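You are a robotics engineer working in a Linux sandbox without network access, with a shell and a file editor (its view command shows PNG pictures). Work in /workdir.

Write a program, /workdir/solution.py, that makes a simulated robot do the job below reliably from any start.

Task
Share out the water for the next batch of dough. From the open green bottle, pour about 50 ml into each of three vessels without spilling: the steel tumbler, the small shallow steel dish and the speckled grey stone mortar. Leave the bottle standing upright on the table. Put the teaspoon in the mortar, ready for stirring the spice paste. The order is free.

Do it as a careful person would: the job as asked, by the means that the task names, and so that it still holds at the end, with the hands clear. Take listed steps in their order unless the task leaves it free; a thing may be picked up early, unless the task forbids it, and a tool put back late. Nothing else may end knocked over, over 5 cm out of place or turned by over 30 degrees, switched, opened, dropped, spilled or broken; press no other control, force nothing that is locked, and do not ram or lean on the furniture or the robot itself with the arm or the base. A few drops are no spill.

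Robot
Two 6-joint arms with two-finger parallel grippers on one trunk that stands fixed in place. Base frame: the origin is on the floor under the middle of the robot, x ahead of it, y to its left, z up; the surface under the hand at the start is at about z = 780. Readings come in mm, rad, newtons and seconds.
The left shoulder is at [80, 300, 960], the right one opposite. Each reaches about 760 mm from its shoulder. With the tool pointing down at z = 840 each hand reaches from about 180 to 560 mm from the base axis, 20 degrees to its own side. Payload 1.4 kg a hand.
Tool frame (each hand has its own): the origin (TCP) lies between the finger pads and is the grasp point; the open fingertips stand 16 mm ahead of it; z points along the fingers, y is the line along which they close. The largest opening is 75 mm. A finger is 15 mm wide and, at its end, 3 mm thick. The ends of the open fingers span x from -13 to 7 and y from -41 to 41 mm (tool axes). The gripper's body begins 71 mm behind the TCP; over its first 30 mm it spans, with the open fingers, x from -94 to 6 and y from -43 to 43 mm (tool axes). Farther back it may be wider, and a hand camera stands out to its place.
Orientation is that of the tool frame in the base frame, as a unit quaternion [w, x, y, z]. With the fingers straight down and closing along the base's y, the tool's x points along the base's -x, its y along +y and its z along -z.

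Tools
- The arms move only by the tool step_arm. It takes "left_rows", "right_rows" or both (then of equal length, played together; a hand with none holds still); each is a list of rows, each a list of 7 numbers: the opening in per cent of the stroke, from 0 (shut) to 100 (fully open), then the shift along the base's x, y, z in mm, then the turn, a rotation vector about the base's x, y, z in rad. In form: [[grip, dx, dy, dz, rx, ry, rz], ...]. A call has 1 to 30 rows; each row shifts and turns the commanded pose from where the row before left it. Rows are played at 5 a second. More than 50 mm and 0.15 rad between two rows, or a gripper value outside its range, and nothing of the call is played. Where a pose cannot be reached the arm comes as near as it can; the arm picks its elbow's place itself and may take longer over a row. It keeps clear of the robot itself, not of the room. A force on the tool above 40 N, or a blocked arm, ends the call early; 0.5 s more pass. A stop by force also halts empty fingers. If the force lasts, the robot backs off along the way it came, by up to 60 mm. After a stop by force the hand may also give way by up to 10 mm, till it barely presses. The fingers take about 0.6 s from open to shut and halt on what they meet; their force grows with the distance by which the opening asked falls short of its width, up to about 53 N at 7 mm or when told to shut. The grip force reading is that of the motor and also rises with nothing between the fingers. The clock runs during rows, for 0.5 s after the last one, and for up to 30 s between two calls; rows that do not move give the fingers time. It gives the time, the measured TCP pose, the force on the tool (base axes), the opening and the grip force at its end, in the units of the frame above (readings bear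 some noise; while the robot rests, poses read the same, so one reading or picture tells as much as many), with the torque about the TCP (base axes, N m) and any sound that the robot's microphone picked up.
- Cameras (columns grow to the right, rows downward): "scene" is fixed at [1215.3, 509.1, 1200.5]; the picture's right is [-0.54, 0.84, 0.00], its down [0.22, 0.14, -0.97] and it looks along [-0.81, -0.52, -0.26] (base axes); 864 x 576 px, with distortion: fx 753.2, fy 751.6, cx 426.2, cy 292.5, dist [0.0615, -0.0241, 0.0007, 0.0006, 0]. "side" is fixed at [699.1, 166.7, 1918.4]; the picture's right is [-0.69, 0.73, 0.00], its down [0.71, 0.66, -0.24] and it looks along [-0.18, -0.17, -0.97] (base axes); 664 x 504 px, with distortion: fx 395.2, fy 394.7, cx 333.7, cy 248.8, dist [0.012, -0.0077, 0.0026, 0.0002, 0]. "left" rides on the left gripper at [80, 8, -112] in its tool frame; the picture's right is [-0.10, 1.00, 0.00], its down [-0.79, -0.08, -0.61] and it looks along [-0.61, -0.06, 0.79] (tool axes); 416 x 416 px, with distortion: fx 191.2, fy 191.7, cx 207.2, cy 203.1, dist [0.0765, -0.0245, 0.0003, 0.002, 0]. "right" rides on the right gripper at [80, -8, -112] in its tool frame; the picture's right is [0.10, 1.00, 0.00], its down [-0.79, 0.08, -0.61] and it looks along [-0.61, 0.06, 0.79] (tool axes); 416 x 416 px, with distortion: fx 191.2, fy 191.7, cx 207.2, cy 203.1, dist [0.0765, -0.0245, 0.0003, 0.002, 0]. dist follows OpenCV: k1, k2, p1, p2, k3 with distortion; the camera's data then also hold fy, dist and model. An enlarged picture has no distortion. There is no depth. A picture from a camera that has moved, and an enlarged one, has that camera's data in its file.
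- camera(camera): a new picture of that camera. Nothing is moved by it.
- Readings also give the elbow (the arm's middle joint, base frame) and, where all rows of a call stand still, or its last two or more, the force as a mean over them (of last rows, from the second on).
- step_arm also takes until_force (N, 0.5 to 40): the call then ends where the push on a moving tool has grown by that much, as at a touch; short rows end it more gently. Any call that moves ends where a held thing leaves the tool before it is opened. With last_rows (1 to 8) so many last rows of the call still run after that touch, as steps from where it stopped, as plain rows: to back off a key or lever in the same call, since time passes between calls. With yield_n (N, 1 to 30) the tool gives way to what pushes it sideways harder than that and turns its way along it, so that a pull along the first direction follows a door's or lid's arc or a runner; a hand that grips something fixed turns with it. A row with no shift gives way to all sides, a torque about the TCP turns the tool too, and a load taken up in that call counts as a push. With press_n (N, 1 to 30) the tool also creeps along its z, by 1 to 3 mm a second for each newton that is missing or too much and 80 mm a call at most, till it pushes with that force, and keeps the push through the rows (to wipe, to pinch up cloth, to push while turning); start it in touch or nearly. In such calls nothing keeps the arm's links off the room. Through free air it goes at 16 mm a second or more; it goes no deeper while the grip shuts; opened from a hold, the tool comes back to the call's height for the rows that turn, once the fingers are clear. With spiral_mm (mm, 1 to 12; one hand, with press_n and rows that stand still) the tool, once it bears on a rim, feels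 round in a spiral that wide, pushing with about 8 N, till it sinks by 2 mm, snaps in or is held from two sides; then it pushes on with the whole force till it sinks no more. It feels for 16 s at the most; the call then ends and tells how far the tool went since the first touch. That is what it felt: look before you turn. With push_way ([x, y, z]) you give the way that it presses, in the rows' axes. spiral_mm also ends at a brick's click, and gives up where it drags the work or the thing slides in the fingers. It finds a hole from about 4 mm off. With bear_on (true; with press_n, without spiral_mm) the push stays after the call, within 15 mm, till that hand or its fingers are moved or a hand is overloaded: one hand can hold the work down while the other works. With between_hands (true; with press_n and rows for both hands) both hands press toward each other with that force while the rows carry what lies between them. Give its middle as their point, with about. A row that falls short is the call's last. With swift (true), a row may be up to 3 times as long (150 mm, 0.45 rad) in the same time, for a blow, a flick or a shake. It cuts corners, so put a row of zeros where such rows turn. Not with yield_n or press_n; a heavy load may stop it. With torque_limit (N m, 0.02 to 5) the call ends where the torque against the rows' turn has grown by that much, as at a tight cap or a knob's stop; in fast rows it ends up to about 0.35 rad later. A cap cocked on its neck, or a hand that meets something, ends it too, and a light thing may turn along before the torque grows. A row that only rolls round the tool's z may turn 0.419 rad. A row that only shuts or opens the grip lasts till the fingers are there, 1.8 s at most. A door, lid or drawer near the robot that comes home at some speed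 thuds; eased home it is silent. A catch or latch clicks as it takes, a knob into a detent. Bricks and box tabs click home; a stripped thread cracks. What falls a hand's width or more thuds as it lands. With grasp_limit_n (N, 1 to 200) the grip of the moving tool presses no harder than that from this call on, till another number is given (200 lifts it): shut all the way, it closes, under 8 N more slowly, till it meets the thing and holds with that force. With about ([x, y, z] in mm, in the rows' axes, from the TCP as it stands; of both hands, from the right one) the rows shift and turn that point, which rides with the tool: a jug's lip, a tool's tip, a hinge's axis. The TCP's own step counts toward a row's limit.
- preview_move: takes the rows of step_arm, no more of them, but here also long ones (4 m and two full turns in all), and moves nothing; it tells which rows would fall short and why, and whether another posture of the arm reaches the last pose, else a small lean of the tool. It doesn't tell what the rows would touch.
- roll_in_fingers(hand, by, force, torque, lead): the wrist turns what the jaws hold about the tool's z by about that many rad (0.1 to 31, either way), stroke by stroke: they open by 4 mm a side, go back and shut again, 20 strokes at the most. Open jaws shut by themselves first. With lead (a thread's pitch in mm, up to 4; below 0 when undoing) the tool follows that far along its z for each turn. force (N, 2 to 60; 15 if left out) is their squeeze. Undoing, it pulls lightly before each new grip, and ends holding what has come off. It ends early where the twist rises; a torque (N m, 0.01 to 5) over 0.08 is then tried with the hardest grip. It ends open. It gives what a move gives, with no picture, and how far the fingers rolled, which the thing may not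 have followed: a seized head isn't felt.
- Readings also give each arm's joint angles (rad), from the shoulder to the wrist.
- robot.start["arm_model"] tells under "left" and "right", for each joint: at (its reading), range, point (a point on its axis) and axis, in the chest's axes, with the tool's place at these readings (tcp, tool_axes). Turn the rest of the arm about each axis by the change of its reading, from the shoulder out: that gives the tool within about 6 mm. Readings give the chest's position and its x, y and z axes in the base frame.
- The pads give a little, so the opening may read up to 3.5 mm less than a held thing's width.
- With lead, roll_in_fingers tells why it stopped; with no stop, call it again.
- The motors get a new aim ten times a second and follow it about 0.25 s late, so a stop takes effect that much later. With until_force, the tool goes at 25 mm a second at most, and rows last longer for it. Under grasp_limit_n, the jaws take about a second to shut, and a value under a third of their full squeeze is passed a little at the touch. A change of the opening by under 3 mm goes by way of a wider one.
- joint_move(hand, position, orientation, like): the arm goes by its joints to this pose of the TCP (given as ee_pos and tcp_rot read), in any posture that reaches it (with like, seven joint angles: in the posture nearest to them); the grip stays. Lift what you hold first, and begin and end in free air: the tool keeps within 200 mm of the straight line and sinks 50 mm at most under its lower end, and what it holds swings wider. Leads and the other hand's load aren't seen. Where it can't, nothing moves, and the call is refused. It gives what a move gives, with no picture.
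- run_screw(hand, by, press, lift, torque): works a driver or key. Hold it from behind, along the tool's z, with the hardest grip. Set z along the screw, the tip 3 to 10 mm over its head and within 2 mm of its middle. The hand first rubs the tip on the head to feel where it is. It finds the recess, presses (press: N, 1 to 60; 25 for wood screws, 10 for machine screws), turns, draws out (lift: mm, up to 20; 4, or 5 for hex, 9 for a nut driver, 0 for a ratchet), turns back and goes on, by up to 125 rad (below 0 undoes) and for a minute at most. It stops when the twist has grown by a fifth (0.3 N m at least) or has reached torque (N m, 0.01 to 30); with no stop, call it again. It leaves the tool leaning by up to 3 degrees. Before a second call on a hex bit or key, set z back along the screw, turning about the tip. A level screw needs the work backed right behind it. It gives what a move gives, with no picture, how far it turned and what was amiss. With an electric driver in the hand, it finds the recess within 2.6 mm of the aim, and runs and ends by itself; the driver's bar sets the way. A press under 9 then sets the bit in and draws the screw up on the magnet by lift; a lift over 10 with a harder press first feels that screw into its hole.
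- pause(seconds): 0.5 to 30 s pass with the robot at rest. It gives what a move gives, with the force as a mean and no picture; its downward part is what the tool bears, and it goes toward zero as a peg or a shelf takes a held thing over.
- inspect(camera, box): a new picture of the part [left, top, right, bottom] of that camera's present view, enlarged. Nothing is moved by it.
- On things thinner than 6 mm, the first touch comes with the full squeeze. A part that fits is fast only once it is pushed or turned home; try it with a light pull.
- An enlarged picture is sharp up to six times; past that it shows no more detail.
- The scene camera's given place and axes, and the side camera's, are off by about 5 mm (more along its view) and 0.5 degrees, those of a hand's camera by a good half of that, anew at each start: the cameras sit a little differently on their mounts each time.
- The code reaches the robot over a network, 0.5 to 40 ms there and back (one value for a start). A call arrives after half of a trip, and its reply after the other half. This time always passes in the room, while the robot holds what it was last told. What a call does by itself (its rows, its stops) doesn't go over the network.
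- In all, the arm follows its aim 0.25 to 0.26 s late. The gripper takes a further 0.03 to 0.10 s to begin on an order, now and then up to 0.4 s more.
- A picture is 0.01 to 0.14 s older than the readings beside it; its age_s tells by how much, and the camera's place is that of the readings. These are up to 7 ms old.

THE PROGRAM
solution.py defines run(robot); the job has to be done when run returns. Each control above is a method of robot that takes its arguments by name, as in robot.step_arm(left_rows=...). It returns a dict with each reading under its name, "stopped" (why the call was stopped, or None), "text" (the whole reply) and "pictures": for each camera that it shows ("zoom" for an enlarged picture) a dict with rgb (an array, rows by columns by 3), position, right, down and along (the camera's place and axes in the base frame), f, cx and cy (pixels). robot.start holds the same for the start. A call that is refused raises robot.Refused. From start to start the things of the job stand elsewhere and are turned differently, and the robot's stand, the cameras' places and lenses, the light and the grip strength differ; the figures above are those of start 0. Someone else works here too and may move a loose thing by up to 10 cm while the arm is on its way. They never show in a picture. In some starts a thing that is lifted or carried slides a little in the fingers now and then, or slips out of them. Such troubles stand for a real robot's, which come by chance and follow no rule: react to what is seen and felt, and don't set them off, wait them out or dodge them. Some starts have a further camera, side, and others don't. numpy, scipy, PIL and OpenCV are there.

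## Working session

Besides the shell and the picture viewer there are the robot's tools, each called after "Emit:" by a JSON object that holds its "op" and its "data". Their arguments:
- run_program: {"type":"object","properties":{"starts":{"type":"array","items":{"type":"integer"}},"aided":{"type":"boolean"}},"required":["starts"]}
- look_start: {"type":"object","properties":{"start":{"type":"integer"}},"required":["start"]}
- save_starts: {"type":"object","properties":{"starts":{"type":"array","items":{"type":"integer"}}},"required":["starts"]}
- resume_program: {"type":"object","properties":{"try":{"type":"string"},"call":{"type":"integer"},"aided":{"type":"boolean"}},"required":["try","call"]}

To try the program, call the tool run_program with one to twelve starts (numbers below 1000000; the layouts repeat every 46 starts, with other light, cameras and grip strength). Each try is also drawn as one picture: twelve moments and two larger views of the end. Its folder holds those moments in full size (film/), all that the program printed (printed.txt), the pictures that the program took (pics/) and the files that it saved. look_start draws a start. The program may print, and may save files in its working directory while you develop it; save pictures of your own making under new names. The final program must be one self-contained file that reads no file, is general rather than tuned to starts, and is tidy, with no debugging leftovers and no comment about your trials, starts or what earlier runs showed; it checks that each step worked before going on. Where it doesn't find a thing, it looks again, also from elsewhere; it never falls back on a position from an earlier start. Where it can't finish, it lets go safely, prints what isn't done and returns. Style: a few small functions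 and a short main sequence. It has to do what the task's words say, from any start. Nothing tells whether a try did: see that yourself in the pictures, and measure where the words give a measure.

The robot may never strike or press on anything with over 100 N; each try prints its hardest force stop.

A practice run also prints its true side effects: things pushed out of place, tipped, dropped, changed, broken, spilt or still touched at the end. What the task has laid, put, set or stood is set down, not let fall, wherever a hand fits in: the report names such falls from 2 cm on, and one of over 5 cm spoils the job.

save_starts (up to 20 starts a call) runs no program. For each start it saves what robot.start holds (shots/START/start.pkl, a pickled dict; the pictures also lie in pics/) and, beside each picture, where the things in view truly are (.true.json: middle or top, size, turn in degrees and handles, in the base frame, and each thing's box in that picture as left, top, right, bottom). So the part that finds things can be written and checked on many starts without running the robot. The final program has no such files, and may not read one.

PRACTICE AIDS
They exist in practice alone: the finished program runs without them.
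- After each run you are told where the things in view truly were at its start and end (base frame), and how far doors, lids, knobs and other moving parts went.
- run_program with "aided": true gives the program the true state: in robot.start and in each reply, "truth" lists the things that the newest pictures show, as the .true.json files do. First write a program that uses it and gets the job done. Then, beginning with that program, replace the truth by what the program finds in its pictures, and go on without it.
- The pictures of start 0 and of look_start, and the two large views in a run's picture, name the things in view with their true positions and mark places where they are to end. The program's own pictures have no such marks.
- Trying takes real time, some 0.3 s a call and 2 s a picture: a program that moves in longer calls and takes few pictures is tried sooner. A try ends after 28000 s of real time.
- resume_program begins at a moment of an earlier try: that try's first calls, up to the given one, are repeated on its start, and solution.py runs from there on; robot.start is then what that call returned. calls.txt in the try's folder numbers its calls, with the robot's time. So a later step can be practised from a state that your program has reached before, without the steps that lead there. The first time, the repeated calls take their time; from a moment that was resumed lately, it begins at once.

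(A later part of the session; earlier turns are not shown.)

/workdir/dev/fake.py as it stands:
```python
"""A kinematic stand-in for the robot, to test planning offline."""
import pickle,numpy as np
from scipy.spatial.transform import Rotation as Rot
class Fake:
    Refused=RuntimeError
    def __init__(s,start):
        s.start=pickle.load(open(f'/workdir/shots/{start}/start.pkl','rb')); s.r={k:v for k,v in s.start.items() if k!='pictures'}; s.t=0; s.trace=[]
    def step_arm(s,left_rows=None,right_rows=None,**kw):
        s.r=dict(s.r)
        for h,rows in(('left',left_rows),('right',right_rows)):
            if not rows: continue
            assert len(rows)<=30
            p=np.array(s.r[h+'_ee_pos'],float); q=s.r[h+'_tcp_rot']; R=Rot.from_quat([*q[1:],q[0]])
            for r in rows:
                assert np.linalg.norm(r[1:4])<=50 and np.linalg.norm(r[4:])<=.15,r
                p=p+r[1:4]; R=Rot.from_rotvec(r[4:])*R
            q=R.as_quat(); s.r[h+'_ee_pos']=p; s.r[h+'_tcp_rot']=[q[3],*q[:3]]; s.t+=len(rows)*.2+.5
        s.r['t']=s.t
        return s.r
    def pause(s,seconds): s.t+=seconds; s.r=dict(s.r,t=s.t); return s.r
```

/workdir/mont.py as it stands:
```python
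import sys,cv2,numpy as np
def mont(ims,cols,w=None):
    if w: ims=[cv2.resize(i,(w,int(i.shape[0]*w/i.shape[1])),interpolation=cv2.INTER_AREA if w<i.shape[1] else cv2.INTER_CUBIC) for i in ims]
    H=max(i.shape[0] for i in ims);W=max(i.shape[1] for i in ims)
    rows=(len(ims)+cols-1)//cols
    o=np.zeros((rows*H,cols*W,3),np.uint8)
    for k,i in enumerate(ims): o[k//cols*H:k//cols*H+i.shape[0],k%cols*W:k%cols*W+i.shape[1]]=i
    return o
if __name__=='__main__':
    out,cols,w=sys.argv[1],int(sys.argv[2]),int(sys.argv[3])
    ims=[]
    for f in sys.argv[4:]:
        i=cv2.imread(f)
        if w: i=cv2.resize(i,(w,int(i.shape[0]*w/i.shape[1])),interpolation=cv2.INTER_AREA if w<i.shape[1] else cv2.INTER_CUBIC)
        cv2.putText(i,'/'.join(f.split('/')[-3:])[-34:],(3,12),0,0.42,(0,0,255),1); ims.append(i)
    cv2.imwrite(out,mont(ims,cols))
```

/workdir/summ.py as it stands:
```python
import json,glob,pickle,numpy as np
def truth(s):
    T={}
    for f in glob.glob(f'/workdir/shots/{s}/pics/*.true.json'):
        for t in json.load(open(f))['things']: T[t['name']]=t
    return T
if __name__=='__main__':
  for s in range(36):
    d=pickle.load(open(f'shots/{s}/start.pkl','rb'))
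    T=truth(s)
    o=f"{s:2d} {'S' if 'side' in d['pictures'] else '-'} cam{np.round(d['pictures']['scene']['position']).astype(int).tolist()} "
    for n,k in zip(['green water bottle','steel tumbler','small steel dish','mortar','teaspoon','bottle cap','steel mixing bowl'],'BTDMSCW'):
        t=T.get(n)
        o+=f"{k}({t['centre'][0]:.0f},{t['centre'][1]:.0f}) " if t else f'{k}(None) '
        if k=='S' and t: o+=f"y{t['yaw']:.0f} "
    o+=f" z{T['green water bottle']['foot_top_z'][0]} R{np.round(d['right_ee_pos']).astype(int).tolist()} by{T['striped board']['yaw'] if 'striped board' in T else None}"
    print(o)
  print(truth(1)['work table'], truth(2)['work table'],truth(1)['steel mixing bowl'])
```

```bash
cd /workdir && cat src/f_job*
```

```text
# ---------------------------------------------------------------- taking the bottle and standing it down

BODY, NECK = shift(3, 0, 112) @ turn("y", 96), shift(-2, 0, 246) @ turn("y", 130)
YAWS = turn("z", np.arange(-180, 180, 10))
ENOUGH = 12.0


def way_in(tools):
    """From above and behind, along the fingers to each grasp, and straight up."""
    back = tools @ shift(z=-75)
    return np.stack([shift(z=80) @ back, back, tools, shift(z=130) @ tools], -3)


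def best_grasps(arm, spots, grip, blocks):
    """For a bottle on each spot: the ease of the best grasp, the bottle's pose turned to suit it, and how strained
    the arm is by a bent wrist or a stretched elbow."""
    poses = shift(*spots.T)[:, None] @ YAWS
    eases, joints = arm.ease(way_in(poses @ grip), blocks), arm.joints_for(poses @ grip)
    strain = 0.06 * np.abs(joints[..., 4]) + 0.15 * np.maximum(100 - joints[..., 2], 0)
    best = range(len(spots)), (eases - strain).argmax(1)
    return eases[best], poses[best], strain[best]


def grasp_ease(kitchen, arm, grip):
    return best_grasps(arm, kitchen.things["bottle"].pose[None, :3, 3], grip, kitchen.blocks("bottle"))[0][0]


def lift_bottle(kitchen, arm, grip):
    bottle = kitchen.things["bottle"]
    bottle.pose = best_grasps(arm, bottle.pose[None, :3, 3], grip, kitchen.blocks("bottle"))[1][0]
    facing = bottle.pose[:3, :3].copy()
    kitchen.park(kitchen.other(arm))
    kitchen.go_to(arm, way_in(bottle.pose @ grip)[0])
    for up, back in ((80, 75), (0, 75), (0, 52), (0, 32)):
        arm.move(shift(z=up) @ bottle.pose @ grip @ shift(z=-back))
        arm.settle()
        if kitchen.examine(arm, "bottle") > 25:
            raise Trouble("the bottle has been moved")
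        bottle.pose[:3, :3] = facing
    for back in (32, 16, 0):
        arm.move(bottle.pose @ grip @ shift(z=-back), speed=60)
        arm.settle(2.5)
    arm.jaws(0, grasp_limit_n=40)
    if not (60 < arm.opening < 74 if grip is BODY else 25 < arm.opening < 45):
        raise Trouble("the fingers missed the bottle")
    arm.bottle, arm.span = inv(grip), arm.opening
    kitchen.standing.remove("bottle")
    arm.move(shift(z=130) @ bottle.pose @ grip, speed=110)
    arm.settle(6)


def standing_grip(arm):
    """The tool's pose over the spot where it stands the bottle down. If the bottle has slid so that the hand would
    meet the table first, it is let lean a little."""
    leans = np.arange(0, 12, 2.0)
    grips = shift(z=0.55 * leans) @ turn("y", leans) @ inv(arm.bottle)
    lowest = (place_balls(grips, HAND_BALLS) @ [0, 0, 1, -1]).min(1)
    return grips[np.minimum(lowest, ENOUGH + 1).argmax()]


def free_stand(kitchen, arm, taker):
    """A free spot for the bottle: one where taker can grasp its body, or else one out of the spoon's way."""
    blocks, (spots, free) = kitchen.blocks(), kitchen.free_spots(24, 37)
    eases, poses, strain = best_grasps(arm, spots, standing_grip(arm), blocks)
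    merit = 0.15 * np.minimum(free, 70) - strain - 0.01 * norm(spots - arm.tool[:3, 3], axis=1)
    if taker:
        taken, _, strain = best_grasps(taker, spots, BODY, blocks)
        eases, merit = np.minimum(eases, taken), merit - strain
    else:
        for name in kitchen.standing & {"spoon", "mortar"}:
            thing = kitchen.things[name].pose[:3, 3]
            merit += 0.08 * np.minimum(norm(spots - thing, axis=1), 250)
            merit -= 8 * (gap_between(place_balls(poses, BOTTLE_BALLS), sight_line(kitchen.scene()[:3, 3], thing)) < 60)
    if eases.max(initial=-1) < 0:
        raise Trouble("no free spot for the bottle")
    return poses[(merit + np.minimum(eases, 22) + 9 * np.minimum(eases, ENOUGH)).argmax()]


def let_go_bottle(kitchen, arm):
    kitchen.things["bottle"].pose = shift(*(arm.tool @ arm.bottle)[:2, 3], TABLE)
    kitchen.standing.add("bottle")
    arm.bottle = None
    arm.jaws(100)
    arm.move(*way_in(arm.tools(arm.goal))[1::-1], speed=90)


def stand_bottle(kitchen, arm, taker=None):
    pose = free_stand(kitchen, arm, taker)
    kitchen.park(kitchen.other(arm))
    kitchen.go_to(arm, shift(z=130) @ pose @ standing_grip(arm))
    for up in (130, 25):
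        arm.move(shift(z=up) @ pose @ standing_grip(arm), speed=110)
        arm.settle()
        kitchen.examine_grip(arm)
    for up in (12, -8):
        arm.move(shift(z=up) @ pose @ standing_grip(arm), speed=35)
    arm.relax()
    let_go_bottle(kitchen, arm)
    kitchen.examine(arm, "bottle")


def sits_badly(arm):
    slide = arm.bottle @ BODY
    return norm([slide[0, 3] / 32, slide[2, 3] / 14, bearing(slide[0, 2], slide[0, 0]) / 13]) > 1


def take_bottle(kitchen, arm):
    """Get the bottle's body squarely into this hand, first standing it on a handier spot if need be."""
    for holder in kitchen.arms:
        if holder.bottle is not None and (holder is not arm or sits_badly(arm)):
            stand_bottle(kitchen, holder, arm)
    if arm.bottle is None and grasp_ease(kitchen, arm, BODY) < ENOUGH:
        best, helper, grip = max(((grasp_ease(kitchen, helper, grip) + 5 * (helper is arm), helper, grip)
                                  for helper in kitchen.arms for grip in (NECK, BODY)), key=lambda choice: choice[0])
        if best < 5:
            raise Trouble("no hand can get at the bottle")
        lift_bottle(kitchen, helper, grip)
        stand_bottle(kitchen, helper, arm)
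    if arm.bottle is None:
        lift_bottle(kitchen, arm, BODY)


# ---------------------------------------------------------------- measuring the water

LEVELS, LEVEL_VOLUMES = (0, 5, 11, 71), (0, 13, 36, 274)


def water_level(kitchen, view, rough):
    """The height of the water over the bottle's foot, from the ring that its surface draws: brighter under the far
    half of the ring, greyer under the near half."""
    bottle = copy(kitchen.things["bottle"])
    poses = shift(*combinations(range(-4, 5), range(-4, 5), range(-8, 9))) @ rough
    bottle.pose, bottle.doubt = poses[bottle.likeness(view, poses).argmax()], (3, 3, 3, 0.6, 0.6, 0)
    adjust(kitchen.errors, [(view, bottle, bottle.pose)], learn=False, reach=3)
    heights = np.arange(1, 72, 0.25)
    middles, score = place(bottle.pose, heights[:, None] * [0, 0, 1]), 0
    x, y, _ = view.pose[:3, 3] - middles[0]
    for half, shade in ((0, (1, 0.4, -0.67)), (180, (1, 0, 0))):
        arc = turn("z", bearing(y, x) + half + np.linspace(-60, 60, 60))[:, :3, 0]
        ring = middles[:, None] + np.interp(heights, (0, 4, 10), (28, 32, 34.8))[:, None, None] * arc
        strip = np.log(np.maximum(sample(view.image, view.project(ring)) @ shade, 0.05))
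        score += np.tanh(-80 * ndimage.gaussian_filter1d(strip, 2.4, axis=0, order=1)).mean(1)
    return heights[(score * (heights > 3.5)).argmax()]


def gauge(kitchen, arm):
    """Hold the bottle upright before the cameras, and read its water till two readings agree."""
    levels = []
    for aside, lift in ((90, 210), (140, 170), (40, 240)):
        pose = shift(540, aside * arm.side, TABLE + lift) @ turn("z", -15 * arm.side)
        water = place(pose, [(0, 0, 40)])
        kitchen.watch(arm, (pose @ inv(arm.bottle))[None], water + 70 * arm.side * np.array([0, -1, 0]), water[0] + [-30, -240 * arm.side, 60])
        arm.settle(6)
        kitchen.examine_grip(arm)
        pose = arm.tool @ arm.bottle
        views = kitchen.pictures([kitchen.other(arm)], place(pose, [(0, 0, 30)]), 62, detail=0.5)
        levels = np.sort([*levels, *(water_level(kitchen, view, pose) for view in views)])
        if np.diff(levels).min(initial=np.inf) < 2.5:
            return np.interp(levels[np.diff(levels).argmin():][:2].mean(), LEVELS, LEVEL_VOLUMES)
    raise Trouble("the water level cannot be read")


# ---------------------------------------------------------------- pouring

DOSE, VESSELS = 50.0, ("mortar", "tumbler", "dish")
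TILTS, TILT_VOLUMES = (115, 105, 103, 101, 99, 98, 97, 96, 95, 94, 93, 92, 91), (5, 20, 26, 35, 46, 54, 65, 80, 100, 123, 149, 177, 206)


def tilt_for(volume):
    """The tilt of the bottle at which this much water stays in it."""
    return np.interp(volume, TILT_VOLUMES, TILTS)


def tipped(lip, spin, angle):
    """The bottle's pose when tipped about its lip toward the x of lip; short of level it is held higher."""
    rise = np.interp(angle, (70, 83, 89), (140, 55, 0))
    return shift(z=rise) @ lip @ shift(-6) @ turn("y", angle) @ shift(-15, 0, -254) @ turn("z", spin)


def plan_pour(kitchen, arm, name, steepest):
    """The best way to pour into a vessel: its ease, the lip's pose in the vessel's frame, the bottle's spin, and the
    arm's posture. At a spin of a right angle, a swing of the bottle between the pads does not change its tilt."""
    vessel, grip = kitchen.things[name], BODY if arm.bottle is None else inv(arm.bottle)
    heading, spin, height = combinations(np.arange(-180, 180, 10), np.arange(-135, 136, 15), (22, 34, 48, 65))
    lips = shift(z=vessel.height + height) @ turn("z", heading)
    tools = tipped((vessel.pose @ lips)[:, None], spin[:, None], np.array([70, 83, 89, steepest])) @ grip
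    joints = arm.joints_for(tools[:, 2])
    load = place_balls(inv(grip), BOTTLE_BALLS)
    eases = arm.ease(tools, kitchen.blocks("bottle"), load)
    eases = np.minimum(eases, 22) * (0.3 + 0.7 * ramp(joints[:, 2], 20, 65))
    merit = eases - 0.2 * height - (16 if steepest < 100 else 4) * np.abs(np.cos(np.radians(spin))) - 0.04 * np.abs(joints[:, 4])
    if name in kitchen.leads:
        merit -= 0.3 * np.minimum(np.abs(joints - kitchen.leads[name][1]).max(1), 25)
    merit += 3 * np.minimum(eases, 8)
    best = max(np.argsort(-merit)[:150], key=lambda k: merit[k] - 16 * kitchen.blindness(arm, name, arm.balls(joints[k], load)))
    return eases[best], lips[best], spin[best], joints[best]


def fitness_to_pour(kitchen, arm, name):
    """Ranks the arms: able to fill this vessel, holding the bottle already, able to fill the rest, to grasp."""
    able = {other: min(plan_pour(kitchen, arm, other, 104)[0], ENOUGH) for other in VESSELS if other in kitchen.standing - kitchen.done}
    return able[name], arm.bottle is not None, min(able.values()), "bottle" in kitchen.standing and grasp_ease(kitchen, arm, BODY)


def tip(kitchen, arm, name, lip, spin, angle):
    """Line the level bottle up with a vessel by the pictures, tip it to an angle, let it run and take it away.
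    Returns the tilt that it reached, or None if it could not be lined up."""
    def tools(*angles):
        return tipped(place_of_vessel @ lip, spin, np.array(angles, float)) @ inv(arm.bottle)

    vessel = kitchen.things[name]
    place_of_vessel, aim = vessel.pose, 83
    kitchen.watch_vessel(arm, tools(70, 83, 89, angle), name)
    arm.settle(8)
    try:
        for _ in range(4):
            arm.move(*tools(aim), speed=90)
            arm.settle(3.5)
            kitchen.examine_grip(arm, name, learn=name not in kitchen.leads)
            miss = norm(place(arm.tool @ arm.bottle - tipped(vessel.pose @ lip, spin, aim), [(0, 0, 254)]))
            if miss > 35 or sits_badly(arm):
                return None
            place_of_vessel = vessel.pose
            if aim == 89 and miss < 8:
                break
            aim = 89
        else:
            return None
        kitchen.water = None
        for short in (1.6, 0.6, 0):
            aim += max(angle - short - tilt(arm.tool @ arm.bottle), 0)
            arm.move(*tools(aim), speed=18)
        arm.wait(2.5)
        kitchen.examine_grip(arm)
        return tilt(arm.tool @ arm.bottle)
    finally:
        if not arm.slipped:
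            arm.move(*tools(min(aim, 88)), speed=50)
            arm.move(*tools(83, 70))


def pour(kitchen, name):
    """Pour one dose in a few goes, coming up to it from below. The water read after each go tells by how much the
    bottle's true tilt leads the reckoned one, for as long as the arm keeps to that posture."""
    kitchen.need(name, *["bottle"] * all(arm.bottle is None for arm in kitchen.arms))
    arm = max(kitchen.arms, key=lambda arm: fitness_to_pour(kitchen, arm, name))
    for _ in range(10):
        take_bottle(kitchen, arm)
        if kitchen.water is None:
            kitchen.water = gauge(kitchen, arm)
        target = kitchen.targets.setdefault(name, kitchen.water - DOSE)
        if kitchen.water < target + 5:
            return
        angle = max(tilt_for(target), tilt_for(kitchen.water) + 0.3)
        room, lip, spin, joints = plan_pour(kitchen, arm, name, angle + 2)
        if room < 3:
            raise Trouble(f"no room to pour into the {name}")
        lead, posture = kitchen.leads.get(name, (0, np.inf))
        caution = 1.5 * ramp(np.abs(joints - posture).max(), 5, 45)
        reached = tip(kitchen, arm, name, lip, spin, angle - lead - caution)
        if reached:
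            kitchen.water = gauge(kitchen, arm)
            kitchen.leads[name] = tilt_for(kitchen.water) - reached, joints
    raise Trouble(f"the {name} did not get its full share")
```

```bash
cd /workdir && cat src/g_spoon* && cat dev/hook.py && cat dev/ed.py && cat dev/lib.py
```

```text
# ---------------------------------------------------------------- the teaspoon

PINCH, TIGHT = 30.0, 7.0


def spoon_grips():
    """Tool poses in the spoon's frame, with the fingertips on the table beside the handle: as they reach it, as they
    hold it (a spoon met at an angle swings into line when the fingers shut), and how awkward each is."""
    along, facing, lean, skew = combinations((-90, -55), (0, 180), (-46, -38, -28, -15, 0, 14, 26), (0, -30, 30))
    finger = turn("y", 180 + lean) @ shift(-3, 0, -15.5)
    return (shift(along) @ turn("z", facing + skew) @ finger, shift(along) @ turn("z", facing) @ finger,
            0.06 * np.abs(lean - 10) + 0.25 * np.abs(skew))


REACHES, HOLDS, AWKWARD = spoon_grips()


def pick_eases(arm, tools, blocks):
    """The ease of coming down to each tool pose; the fingertips are meant to touch the table."""
    blocks, tools = {**blocks, "table": block(GRID_X > -1e3, TABLE - 22)}, tools[..., None, :, :]
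    return np.minimum(arm.ease(shift(z=np.array([50, 80])) @ tools, blocks), arm.ease(tools, blocks, opening=PINCH))


def way_to_rest(tools):
    return np.stack([shift(z=95) @ tools, tools, shift(z=25) @ tools @ shift(z=-35)], -3)


def best_rests(kitchen, arm, holds):
    """For each hold, the best way to lean the spoon into the mortar: its ease, and the spoon's pose in the mortar's frame."""
    heading, slope, roll = combinations(np.arange(0, 360, 10), (44, 52, 62, 75), (-50, -25, 0, 25, 50))
    rests = turn("z", heading) @ shift(np.interp(slope, (44, 62), (18, 0)), 0, 26) @ turn("y", slope) @ turn("x", roll) @ shift(-23, 0, -9)
    tools = kitchen.things["mortar"].pose @ rests @ holds[:, None]
    eases = arm.ease(way_to_rest(tools), kitchen.blocks("spoon"), opening=PINCH)
    best = (np.minimum(eases, 14) - 0.12 * np.abs(slope - 50) - 0.05 * np.abs(roll) - 0.5 * kitchen.risk(tools[..., :3, 3])).argmax(1)
    return eases[range(len(best)), best], rests[best]


def best_pick(kitchen, limits):
    """The best arm and grip for the spoon where it lies, given a further limit on the ease of each: (ease, arm, grip)."""
    tools = kitchen.things["spoon"].pose @ REACHES
    eases = np.minimum([pick_eases(arm, tools, kitchen.blocks("spoon")) for arm in kitchen.arms], limits)
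    arm, grip = np.unravel_index((np.minimum(eases, 14) - AWKWARD + 20 * (eases >= TIGHT)).argmax(), eases.shape)
    return eases[arm, grip], kitchen.arms[arm], grip


def touch_table(arm, tool):
    """Come down on a pose at which the fingertips touch the table, and rest there lightly."""
    arm.move(shift(z=14) @ tool, speed=90)
    arm.settle(2.5)
    for depth in (6, 11, 16):
        arm.move(shift(z=-depth) @ tool, speed=30)
        if arm.tool[2, 3] > tool[2, 3] - depth + 6:
            break


def lift_spoon(kitchen, arm, grip):
    spoon = kitchen.things["spoon"]
    kitchen.park(kitchen.other(arm))
    kitchen.go_to(arm, shift(z=80) @ spoon.pose @ REACHES[grip])
    for up in (80, 55):
        arm.move(shift(z=up) @ spoon.pose @ REACHES[grip])
        arm.settle()
        if kitchen.examine(arm, "spoon") > 25:
            raise Trouble("the spoon has been moved")
    arm.jaws(PINCH / 0.75)
    touch_table(arm, spoon.pose @ REACHES[grip])
    arm.jaws(0, grasp_limit_n=35)
    arm.move(shift(z=90) @ spoon.pose @ REACHES[grip], speed=90)
    if not 1 < arm.opening < 14:
        raise Trouble("the fingers missed the spoon")
    arm.spoon = inv(HOLDS[grip])
    kitchen.standing.remove("spoon")


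def free_beds(kitchen, arm, hold):
    """Poses in which an arm can lay the spoon on the bare cloth, nearest to its last place first, and their eases."""
    blocks, spots = kitchen.blocks("spoon"), kitchen.free_spots(36, 12, "spoon")[0]
    spots = spots[np.argsort(norm(spots - kitchen.things["spoon"].pose[:3, 3], axis=1) + 30 * kitchen.risk(spots))]
    poses = (shift(*spots.T)[:, None] @ YAWS[::2] @ shift(47)).reshape(-1, 4, 4)
    beside = {**blocks, "table": block(~kitchen.bare | (kitchen.inland < 30), TABLE)}
    eases = np.minimum(pick_eases(arm, poses @ hold, blocks), clearance(beside, place_balls(poses, SPOON_BALLS)))
    if not (eases > ENOUGH).any():
        raise Trouble("no free spot for the spoon")
    return poses[eases > ENOUGH][:1500], eases[eases > ENOUGH][:1500]


def lay_spoon(kitchen, arm, pose):
    tool = pose @ inv(arm.spoon)
    kitchen.park(kitchen.other(arm))
    kitchen.go_to(arm, shift(z=80) @ tool)
    touch_table(arm, tool)
    arm.spoon, kitchen.things["spoon"].pose = None, pose
    kitchen.standing.add("spoon")
    arm.jaws(PINCH / 0.75)
    arm.move(shift(z=80) @ tool, speed=90)
    arm.jaws(100)


def lay_spoon_handy(kitchen, limits):
    """Move the spoon to a free spot, turned so that it can go from there into the mortar."""
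    room, arm, grip = best_pick(kitchen, ROOMY)
    if room < 3:
        raise Trouble("no hand can get at the spoon")
    poses, eases = free_beds(kitchen, arm, HOLDS[grip])
    onward = np.max([np.minimum(pick_eases(taker, poses[:, None] @ REACHES[limit > TIGHT], kitchen.blocks("spoon")),
                                (limit - AWKWARD)[limit > TIGHT]).max(1, initial=0) for taker, limit in zip(kitchen.arms, limits)], 0)
    if onward.max() < 3:
        raise Trouble("no handy spot for the spoon")
    lift_spoon(kitchen, arm, grip)
    lay_spoon(kitchen, arm, poses[np.minimum(np.minimum(eases, onward), 15).argmax()])


def take_spoon(kitchen):
    kitchen.need("spoon", "mortar")
    limits = [best_rests(kitchen, arm, HOLDS)[0] for arm in kitchen.arms]
    if best_pick(kitchen, limits)[0] < TIGHT:
        lay_spoon_handy(kitchen, limits)
    room, arm, grip = best_pick(kitchen, limits)
    if room < 0:
        raise Trouble("no way to get the spoon into the mortar")
    lift_spoon(kitchen, arm, grip)
    return arm


def spoon_in_mortar(kitchen):
    """Whether the pictures show the spoon's handle leaning on the mortar's rim."""
    mortar, spoon = kitchen.things["mortar"], kitchen.things["spoon"]
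    views = kitchen.pictures(kitchen.arms, place(mortar.pose, mortar.core), 90)
    adjust(kitchen.errors, kitchen.find_again("mortar", views) or kitchen.lose("mortar"))
    heading, rim, skew, slope = combinations(range(0, 360, 3), (44, 48, 52), range(-30, 31, 6), range(40, 65, 4))
    poses = mortar.pose @ turn("z", heading) @ shift(-rim, 0, 88) @ turn("z", skew) @ turn("y", slope) @ shift(63, 0, -7)
    return len(views) > 1 and np.sort([spoon.trace(view, poses, -45) for view in views], 0)[-2].max() > 0.3


def lower_spoon(kitchen, arm):
    """Line the held spoon up over the mortar by the pictures, lower it in and let go."""
    mortar, spoon = kitchen.things["mortar"], kitchen.things["spoon"]
    rest = best_rests(kitchen, arm, inv(arm.spoon)[None])[1][0]
    kitchen.watch_vessel(arm, way_to_rest(mortar.pose @ rest @ inv(arm.spoon)), "mortar")
    arm.settle()
    if kitchen.examine(kitchen.other(arm), "mortar") > 20:
        raise Trouble("the mortar has been moved")
    views = kitchen.picture(arm) + kitchen.pictures([kitchen.other(arm)], place(arm.tool @ arm.spoon, spoon.points), 50)
    held, arm.spoon = arm.spoon, best_slide(arm.spoon, lambda grips: sum(spoon.trace(view, arm.tool @ grips) for view in views))
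    if norm(place(arm.spoon - held, [(0, 0, 0)])) > 25:
        raise Trouble("the spoon has slid in the fingers")
    above, down, away = way_to_rest(mortar.pose @ rest @ inv(arm.spoon))
    for tool in (above, shift(z=20) @ down):
        arm.move(tool, speed=90)
        arm.settle(3)
    arm.move(down, speed=40)
    arm.spoon = None
    arm.jaws(PINCH / 0.75)
    arm.move(away, shift(z=80) @ away, speed=90)
    arm.jaws(100)


def put_spoon(kitchen):
    kitchen.need("mortar")
    arm = next((arm for arm in kitchen.arms if arm.spoon is not None), None)
    if not arm and "spoon" not in kitchen.standing and spoon_in_mortar(kitchen):
        return
    lower_spoon(kitchen, arm or take_spoon(kitchen))
    if not spoon_in_mortar(kitchen):
        raise Trouble("the spoon is not to be seen in the mortar")


# ---------------------------------------------------------------- the job

def rise(arm):
    """Take the hand up from its starting place, to where nothing on the table reaches."""
    up = shift(z=95) @ arm.tool
    arm.move(up, shift(*up[:2, 3], 1095) @ turn("y", 140))


def back_off(kitchen, arm):
    """After trouble: note a load that has slipped, let go of a bottle that is at the table already, and bring an
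    empty hand up into free air."""
    arm.wait(0.5)
    if arm.slipped:
        height = np.interp(arm.opening, (20, 33, 43, 62), (254, 240, 223, 203))
        arm.bottle, arm.span = arm.bottle @ shift(z=inv(arm.bottle)[2, 3] - height), arm.opening
    if arm.bottle is not None:
        foot = (arm.tool @ arm.bottle)[2, 3] - TABLE
        if foot < 25 or arm.opening < 20:
            arm.move(shift(z=-np.clip(foot + 5, 0, 30)) @ arm.tool, speed=35)
            let_go_bottle(kitchen, arm)
    if arm.opening < 1:
        arm.spoon = None
    if not arm.loaded:
        arm.jaws(100)
        if arm.tool[2, 3] < TABLE + 280:
            back = arm.tool @ shift(z=-60)
            arm.move(back, shift(z=70) @ back, speed=90)


def leave_bottle(kitchen):
    for arm in kitchen.arms:
        if arm.bottle is not None:
            stand_bottle(kitchen, arm)
    kitchen.need("bottle")


def clear_hands(kitchen):
    for arm in kitchen.arms:
        if arm.spoon is not None:
            lay_spoon(kitchen, arm, free_beds(kitchen, arm, inv(arm.spoon))[0][0])
        kitchen.park(arm)


def attempt(kitchen, name, step, *details):
    for tries in range(6):
        try:
            for arm in kitchen.arms if tries else ():
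                back_off(kitchen, arm)
            step(kitchen, *details)
            kitchen.done.add(name)
            return
        except (Trouble, kitchen.robot.Refused) as trouble:
            print(f"{name}: {trouble}")
    print(f"Not done: {name}")


def run(robot):
    kitchen = Kitchen(robot)
    for arm in kitchen.arms:
        rise(arm)
    for name in VESSELS:
        attempt(kitchen, name, pour, name)
    attempt(kitchen, "bottle", leave_bottle)
    attempt(kitchen, "spoon", put_spoon)
    attempt(kitchen, "clear hands", clear_hands)


# ---------------------------------------------------------------- DEV HOOKS
import pickle, time, traceback
np.set_printoptions(precision=1, suppress=True, linewidth=200)
NAMES = {'bottle': 'green water bottle', 'tumbler': 'steel tumbler', 'dish': 'small steel dish', 'mortar': 'mortar', 'spoon': 'teaspoon'}
LOG, REC, TRUTH, STATE = [], [], {}, {'t': 0}
def say(*a):
    LOG.append(f"{STATE['t']:.0f} " + ' '.join(str(x) for x in a)); open('log.txt', 'w').write('\n'.join(LOG) + '\n')
class Spy:
    def __init__(s, r): s.r, s.start, s.Refused = r, r.start, r.Refused
    def __getattr__(s, n):
        def call(**k):
            o = getattr(s.r, n)(**k); STATE['t'] = o.get('t', STATE['t']); STATE['calls'] = STATE.get('calls', 0) + 1
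            for t in o.get('truth') or []: TRUTH[t['name']] = t
            if n == 'inspect': STATE['fresh'] = [t['name'] for t in o.get('truth') or []]
            if n == 'inspect': STATE['pic'] = {k: v for k, v in o['pictures']['zoom'].items() if k != 'rgb'}; STATE['n'] = STATE.get('n', -1) + 1
            return o
        return call
def true_of(n):
    t = TRUTH.get(NAMES[n])
    return t and f"true {t['centre']} yaw {t.get('yaw')} tilt {t.get('tilt')} z {t.get('foot_top_z')}"
def believed(k, n):
    p = k.things[n].pose; c = place(p, [(-47, 0, 7) if n == 'spoon' else (0, 0, k.things[n].height / 2)])[0]
    return f"{n} {c} tilt {tilt(p):.1f} " + (f"yaw {bearing(p[1, 0], p[0, 0]):.0f} " if n == 'spoon' else '') + f"votes {k.things[n].votes:.2f} {true_of(n)}"
def wrap(owner, name, after):
    f = owner[name] if isinstance(owner, dict) else getattr(owner, name)
    def g(*a, **k):
        r = f(*a, **k); after(r, *a, **k); return r
    owner.__setitem__(name, g) if isinstance(owner, dict) else setattr(owner, name, g)
def rec_picture(r, k, arm, middle=None, *a, **kw):
    if r:
        v = r[0]; REC.append(dict(n=STATE['n'], t=STATE['t'], by=[f.name for f in traceback.extract_stack() if f.name not in ('g', '<listcomp>', 'pictures', 'rec_picture', '<lambda>')][-3:], name=arm.name if arm else 'scene', pic=STATE['pic'], pose=v.pose, pixel=v.pixel,
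            tint=k.tints[arm.name if arm else 'scene'], clear=np.packbits(v.clear > 0), things={n: t.pose for n, t in k.things.items()}, truth=dict(TRUTH), tools={a.name: (a.tool, a.bottle, a.spoon) for a in k.arms},
            joints={a.name: a.joints for a in k.arms}, errors=(k.errors.values, k.errors.spread), mounts={a.name: a.mount for a in k.arms}))
def err(arm):
    s = steps_between(np.array([arm.tools(arm.goal), arm.tool]))[0]; R = arm.tool[:3, :3]
    return f"err(tool) {s[:3] @ R} {np.degrees(s[3:]) @ R} bias {arm.bias}"
def held(k, arm):
    p = arm.tool @ arm.bottle; d = arm.bottle @ BODY
    return f"bottle {place(p, [(0, 0, 127)])[0]} tilt {tilt(p):.2f} slide {d[[0, 2], 3]} {bearing(d[0, 2], d[0, 0]):.1f} {true_of('bottle')}"
G = globals()
wrap(Kitchen, 'picture', rec_picture)
wrap(Kitchen, 'survey', lambda r, k, *a: [say('survey', believed(k, n)) for n in k.standing] + [say('  ', p, k.errors[p]) for p in Errors.DOUBTS] + [cv2.imwrite('map.png', np.maximum(np.max([(d == 0) * min(2 * (top - TABLE) + 60, 255) for n, (d, top) in k.blocks('table').items()], 0), k.bare * 50).astype(np.uint8)[::-1, ::-1])])
wrap(Kitchen, 'examine', lambda r, k, arm, n: say(f'examine {r:.1f}', believed(k, n), 'off', k.errors[arm.name + ' joints']))
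wrap(Kitchen, 'examine_grip', lambda r, k, arm, n=None, **kw: say('grip', held(k, arm), '|', believed(k, n) if n else ''))
wrap(Arm, 'settle', lambda r, arm, *a: say('  settle', arm.name[0], arm.tool[:3, 3], err(arm)))
wrap(Arm, 'jaws', lambda r, arm, g, **k: say('  jaws', arm.name[0], g, arm.opening, arm.tool[:3, 3], err(arm), 'call', STATE['calls']))
wrap(G, 'tip', lambda r, k, arm, n, lip, spin, angle: say(f'TIP {n} {arm.name} want {angle:.2f} reached {r and round(r, 2)} spin {spin} head {bearing(lip[1, 0], lip[0, 0]):.0f} h {lip[2, 3] - k.things[n].height:.0f}', 'call', STATE['calls']) or STATE['brief'].append(n[0] + ('x' if r is None else '')))
wrap(G, 'water_level', lambda r, k, v, p: say('  level', v.arm and v.arm.name, r))
wrap(G, 'gauge', lambda r, k, arm: say(f'GAUGE {r:.1f} eq tilt {tilt_for(r):.2f}', 'call', STATE['calls']) or STATE['brief'].append(round(r)))
wrap(G, 'lift_bottle', lambda r, k, arm, g: STATE['brief'].append('L' + arm.name[0] + 'N' * (g is NECK)))
wrap(G, 'lift_spoon', lambda r, k, arm, g: say('lift_spoon', arm.name, g) or STATE['brief'].append('S' + arm.name[0]))
wrap(G, 'spoon_in_mortar', lambda r, k: say('in mortar', r, true_of('spoon'), true_of('mortar')) or STATE['brief'].append(f'in={r}'))
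_slide = best_slide
def best_slide(grip, score):
    g = _slide(grip, score); d = g @ inv(grip); say('  slid by', d[[0, 2], 3], round(bearing(d[0, 2], d[0, 0]), 1), 'score', np.round(score(np.array([grip, g])) * 100)); return g
_print = print
def print(*a): say('PRINT', *a); _print(f"{STATE['t']:.0f}", *a)
_run = run
def run(robot):
    t0 = time.time(); STATE['brief'] = []
    try: _run(Spy(robot))
    except Exception: print(traceback.format_exc()[-1500:])
    finally: pickle.dump(REC, open('rec.pkl', 'wb')); print('real', round(time.time() - t0), *STATE['brief'])
def sub(path, a, b):
    path='/workdir/'+path; s=open(path).read(); assert s.count(a)==1,(path,a,s.count(a)); open(path,'w').write(s.replace(a,b))
import os; os.environ['OPENBLAS_NUM_THREADS']='1'; os.environ.setdefault('MALLOC_TRIM_THRESHOLD_','1000000000')
import sys,glob,pickle,time; sys.path.insert(0,'/workdir/dev'); sys.path.insert(0,'/workdir')
import ctypes; ctypes.CDLL('libc.so.6').mallopt(-1,2**30); ctypes.CDLL('libc.so.6').mallopt(-3,2**25)
from mont import mont
from summ import truth
for f in sorted(glob.glob('/workdir/src/[a-'+os.environ.get('UPTO','z')+']_*.py')): exec(compile(open(f).read(),f,'exec'))
np.set_printoptions(precision=2,suppress=True,linewidth=200)
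NAMES={'bottle':'green water bottle','tumbler':'steel tumbler','dish':'small steel dish','mortar':'mortar','spoon':'teaspoon'}
def true_poses(s):
    T=truth(s); return {k:shift(*T[n]['centre'][:2],TABLE)@(turn('z',T[n]['yaw'])@shift(47) if k=='spoon' else np.eye(4)) for k,n in NAMES.items()}
def draw(v,rgb,things,k=1):
    im=cv2.resize(rgb[...,::-1],None,fx=k,fy=k,interpolation=cv2.INTER_CUBIC)
    for t in things:
        _,px,nr,sh=t.outline(v,t.pose)
        for q in px[sh]:
            if np.abs(q).max()<5000: cv2.circle(im,tuple(np.rint((q+.5)*k-.5).astype(int).tolist()),1,(0,0,255),-1)
    return im
from fake import Fake
def load_rec(folder):
    R=pickle.load(open(f'/workdir/runs/{folder}/rec.pkl','rb')); files=sorted(glob.glob(f'/workdir/runs/{folder}/pics/*_zoom.png'),key=lambda f:int(os.path.basename(f).split('_')[0]))
    for r in R: r['file']=files[r['n']] if r['n']<len(files) else None
    return R
def rec_view(r,pixel=None):
    rgb=cv2.imread(r['file'])[...,::-1].copy(); p=r['pose'].copy()
    v=View({**r['pic'],'rgb':rgb},r['tint'],pixel or r['pixel'],lambda:p,r['name']!='scene'); v.rgb=rgb
    v.clear=np.unpackbits(r['clear'])[:v.clear.size].reshape(v.clear.shape).astype(np.float32)
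    return v
```

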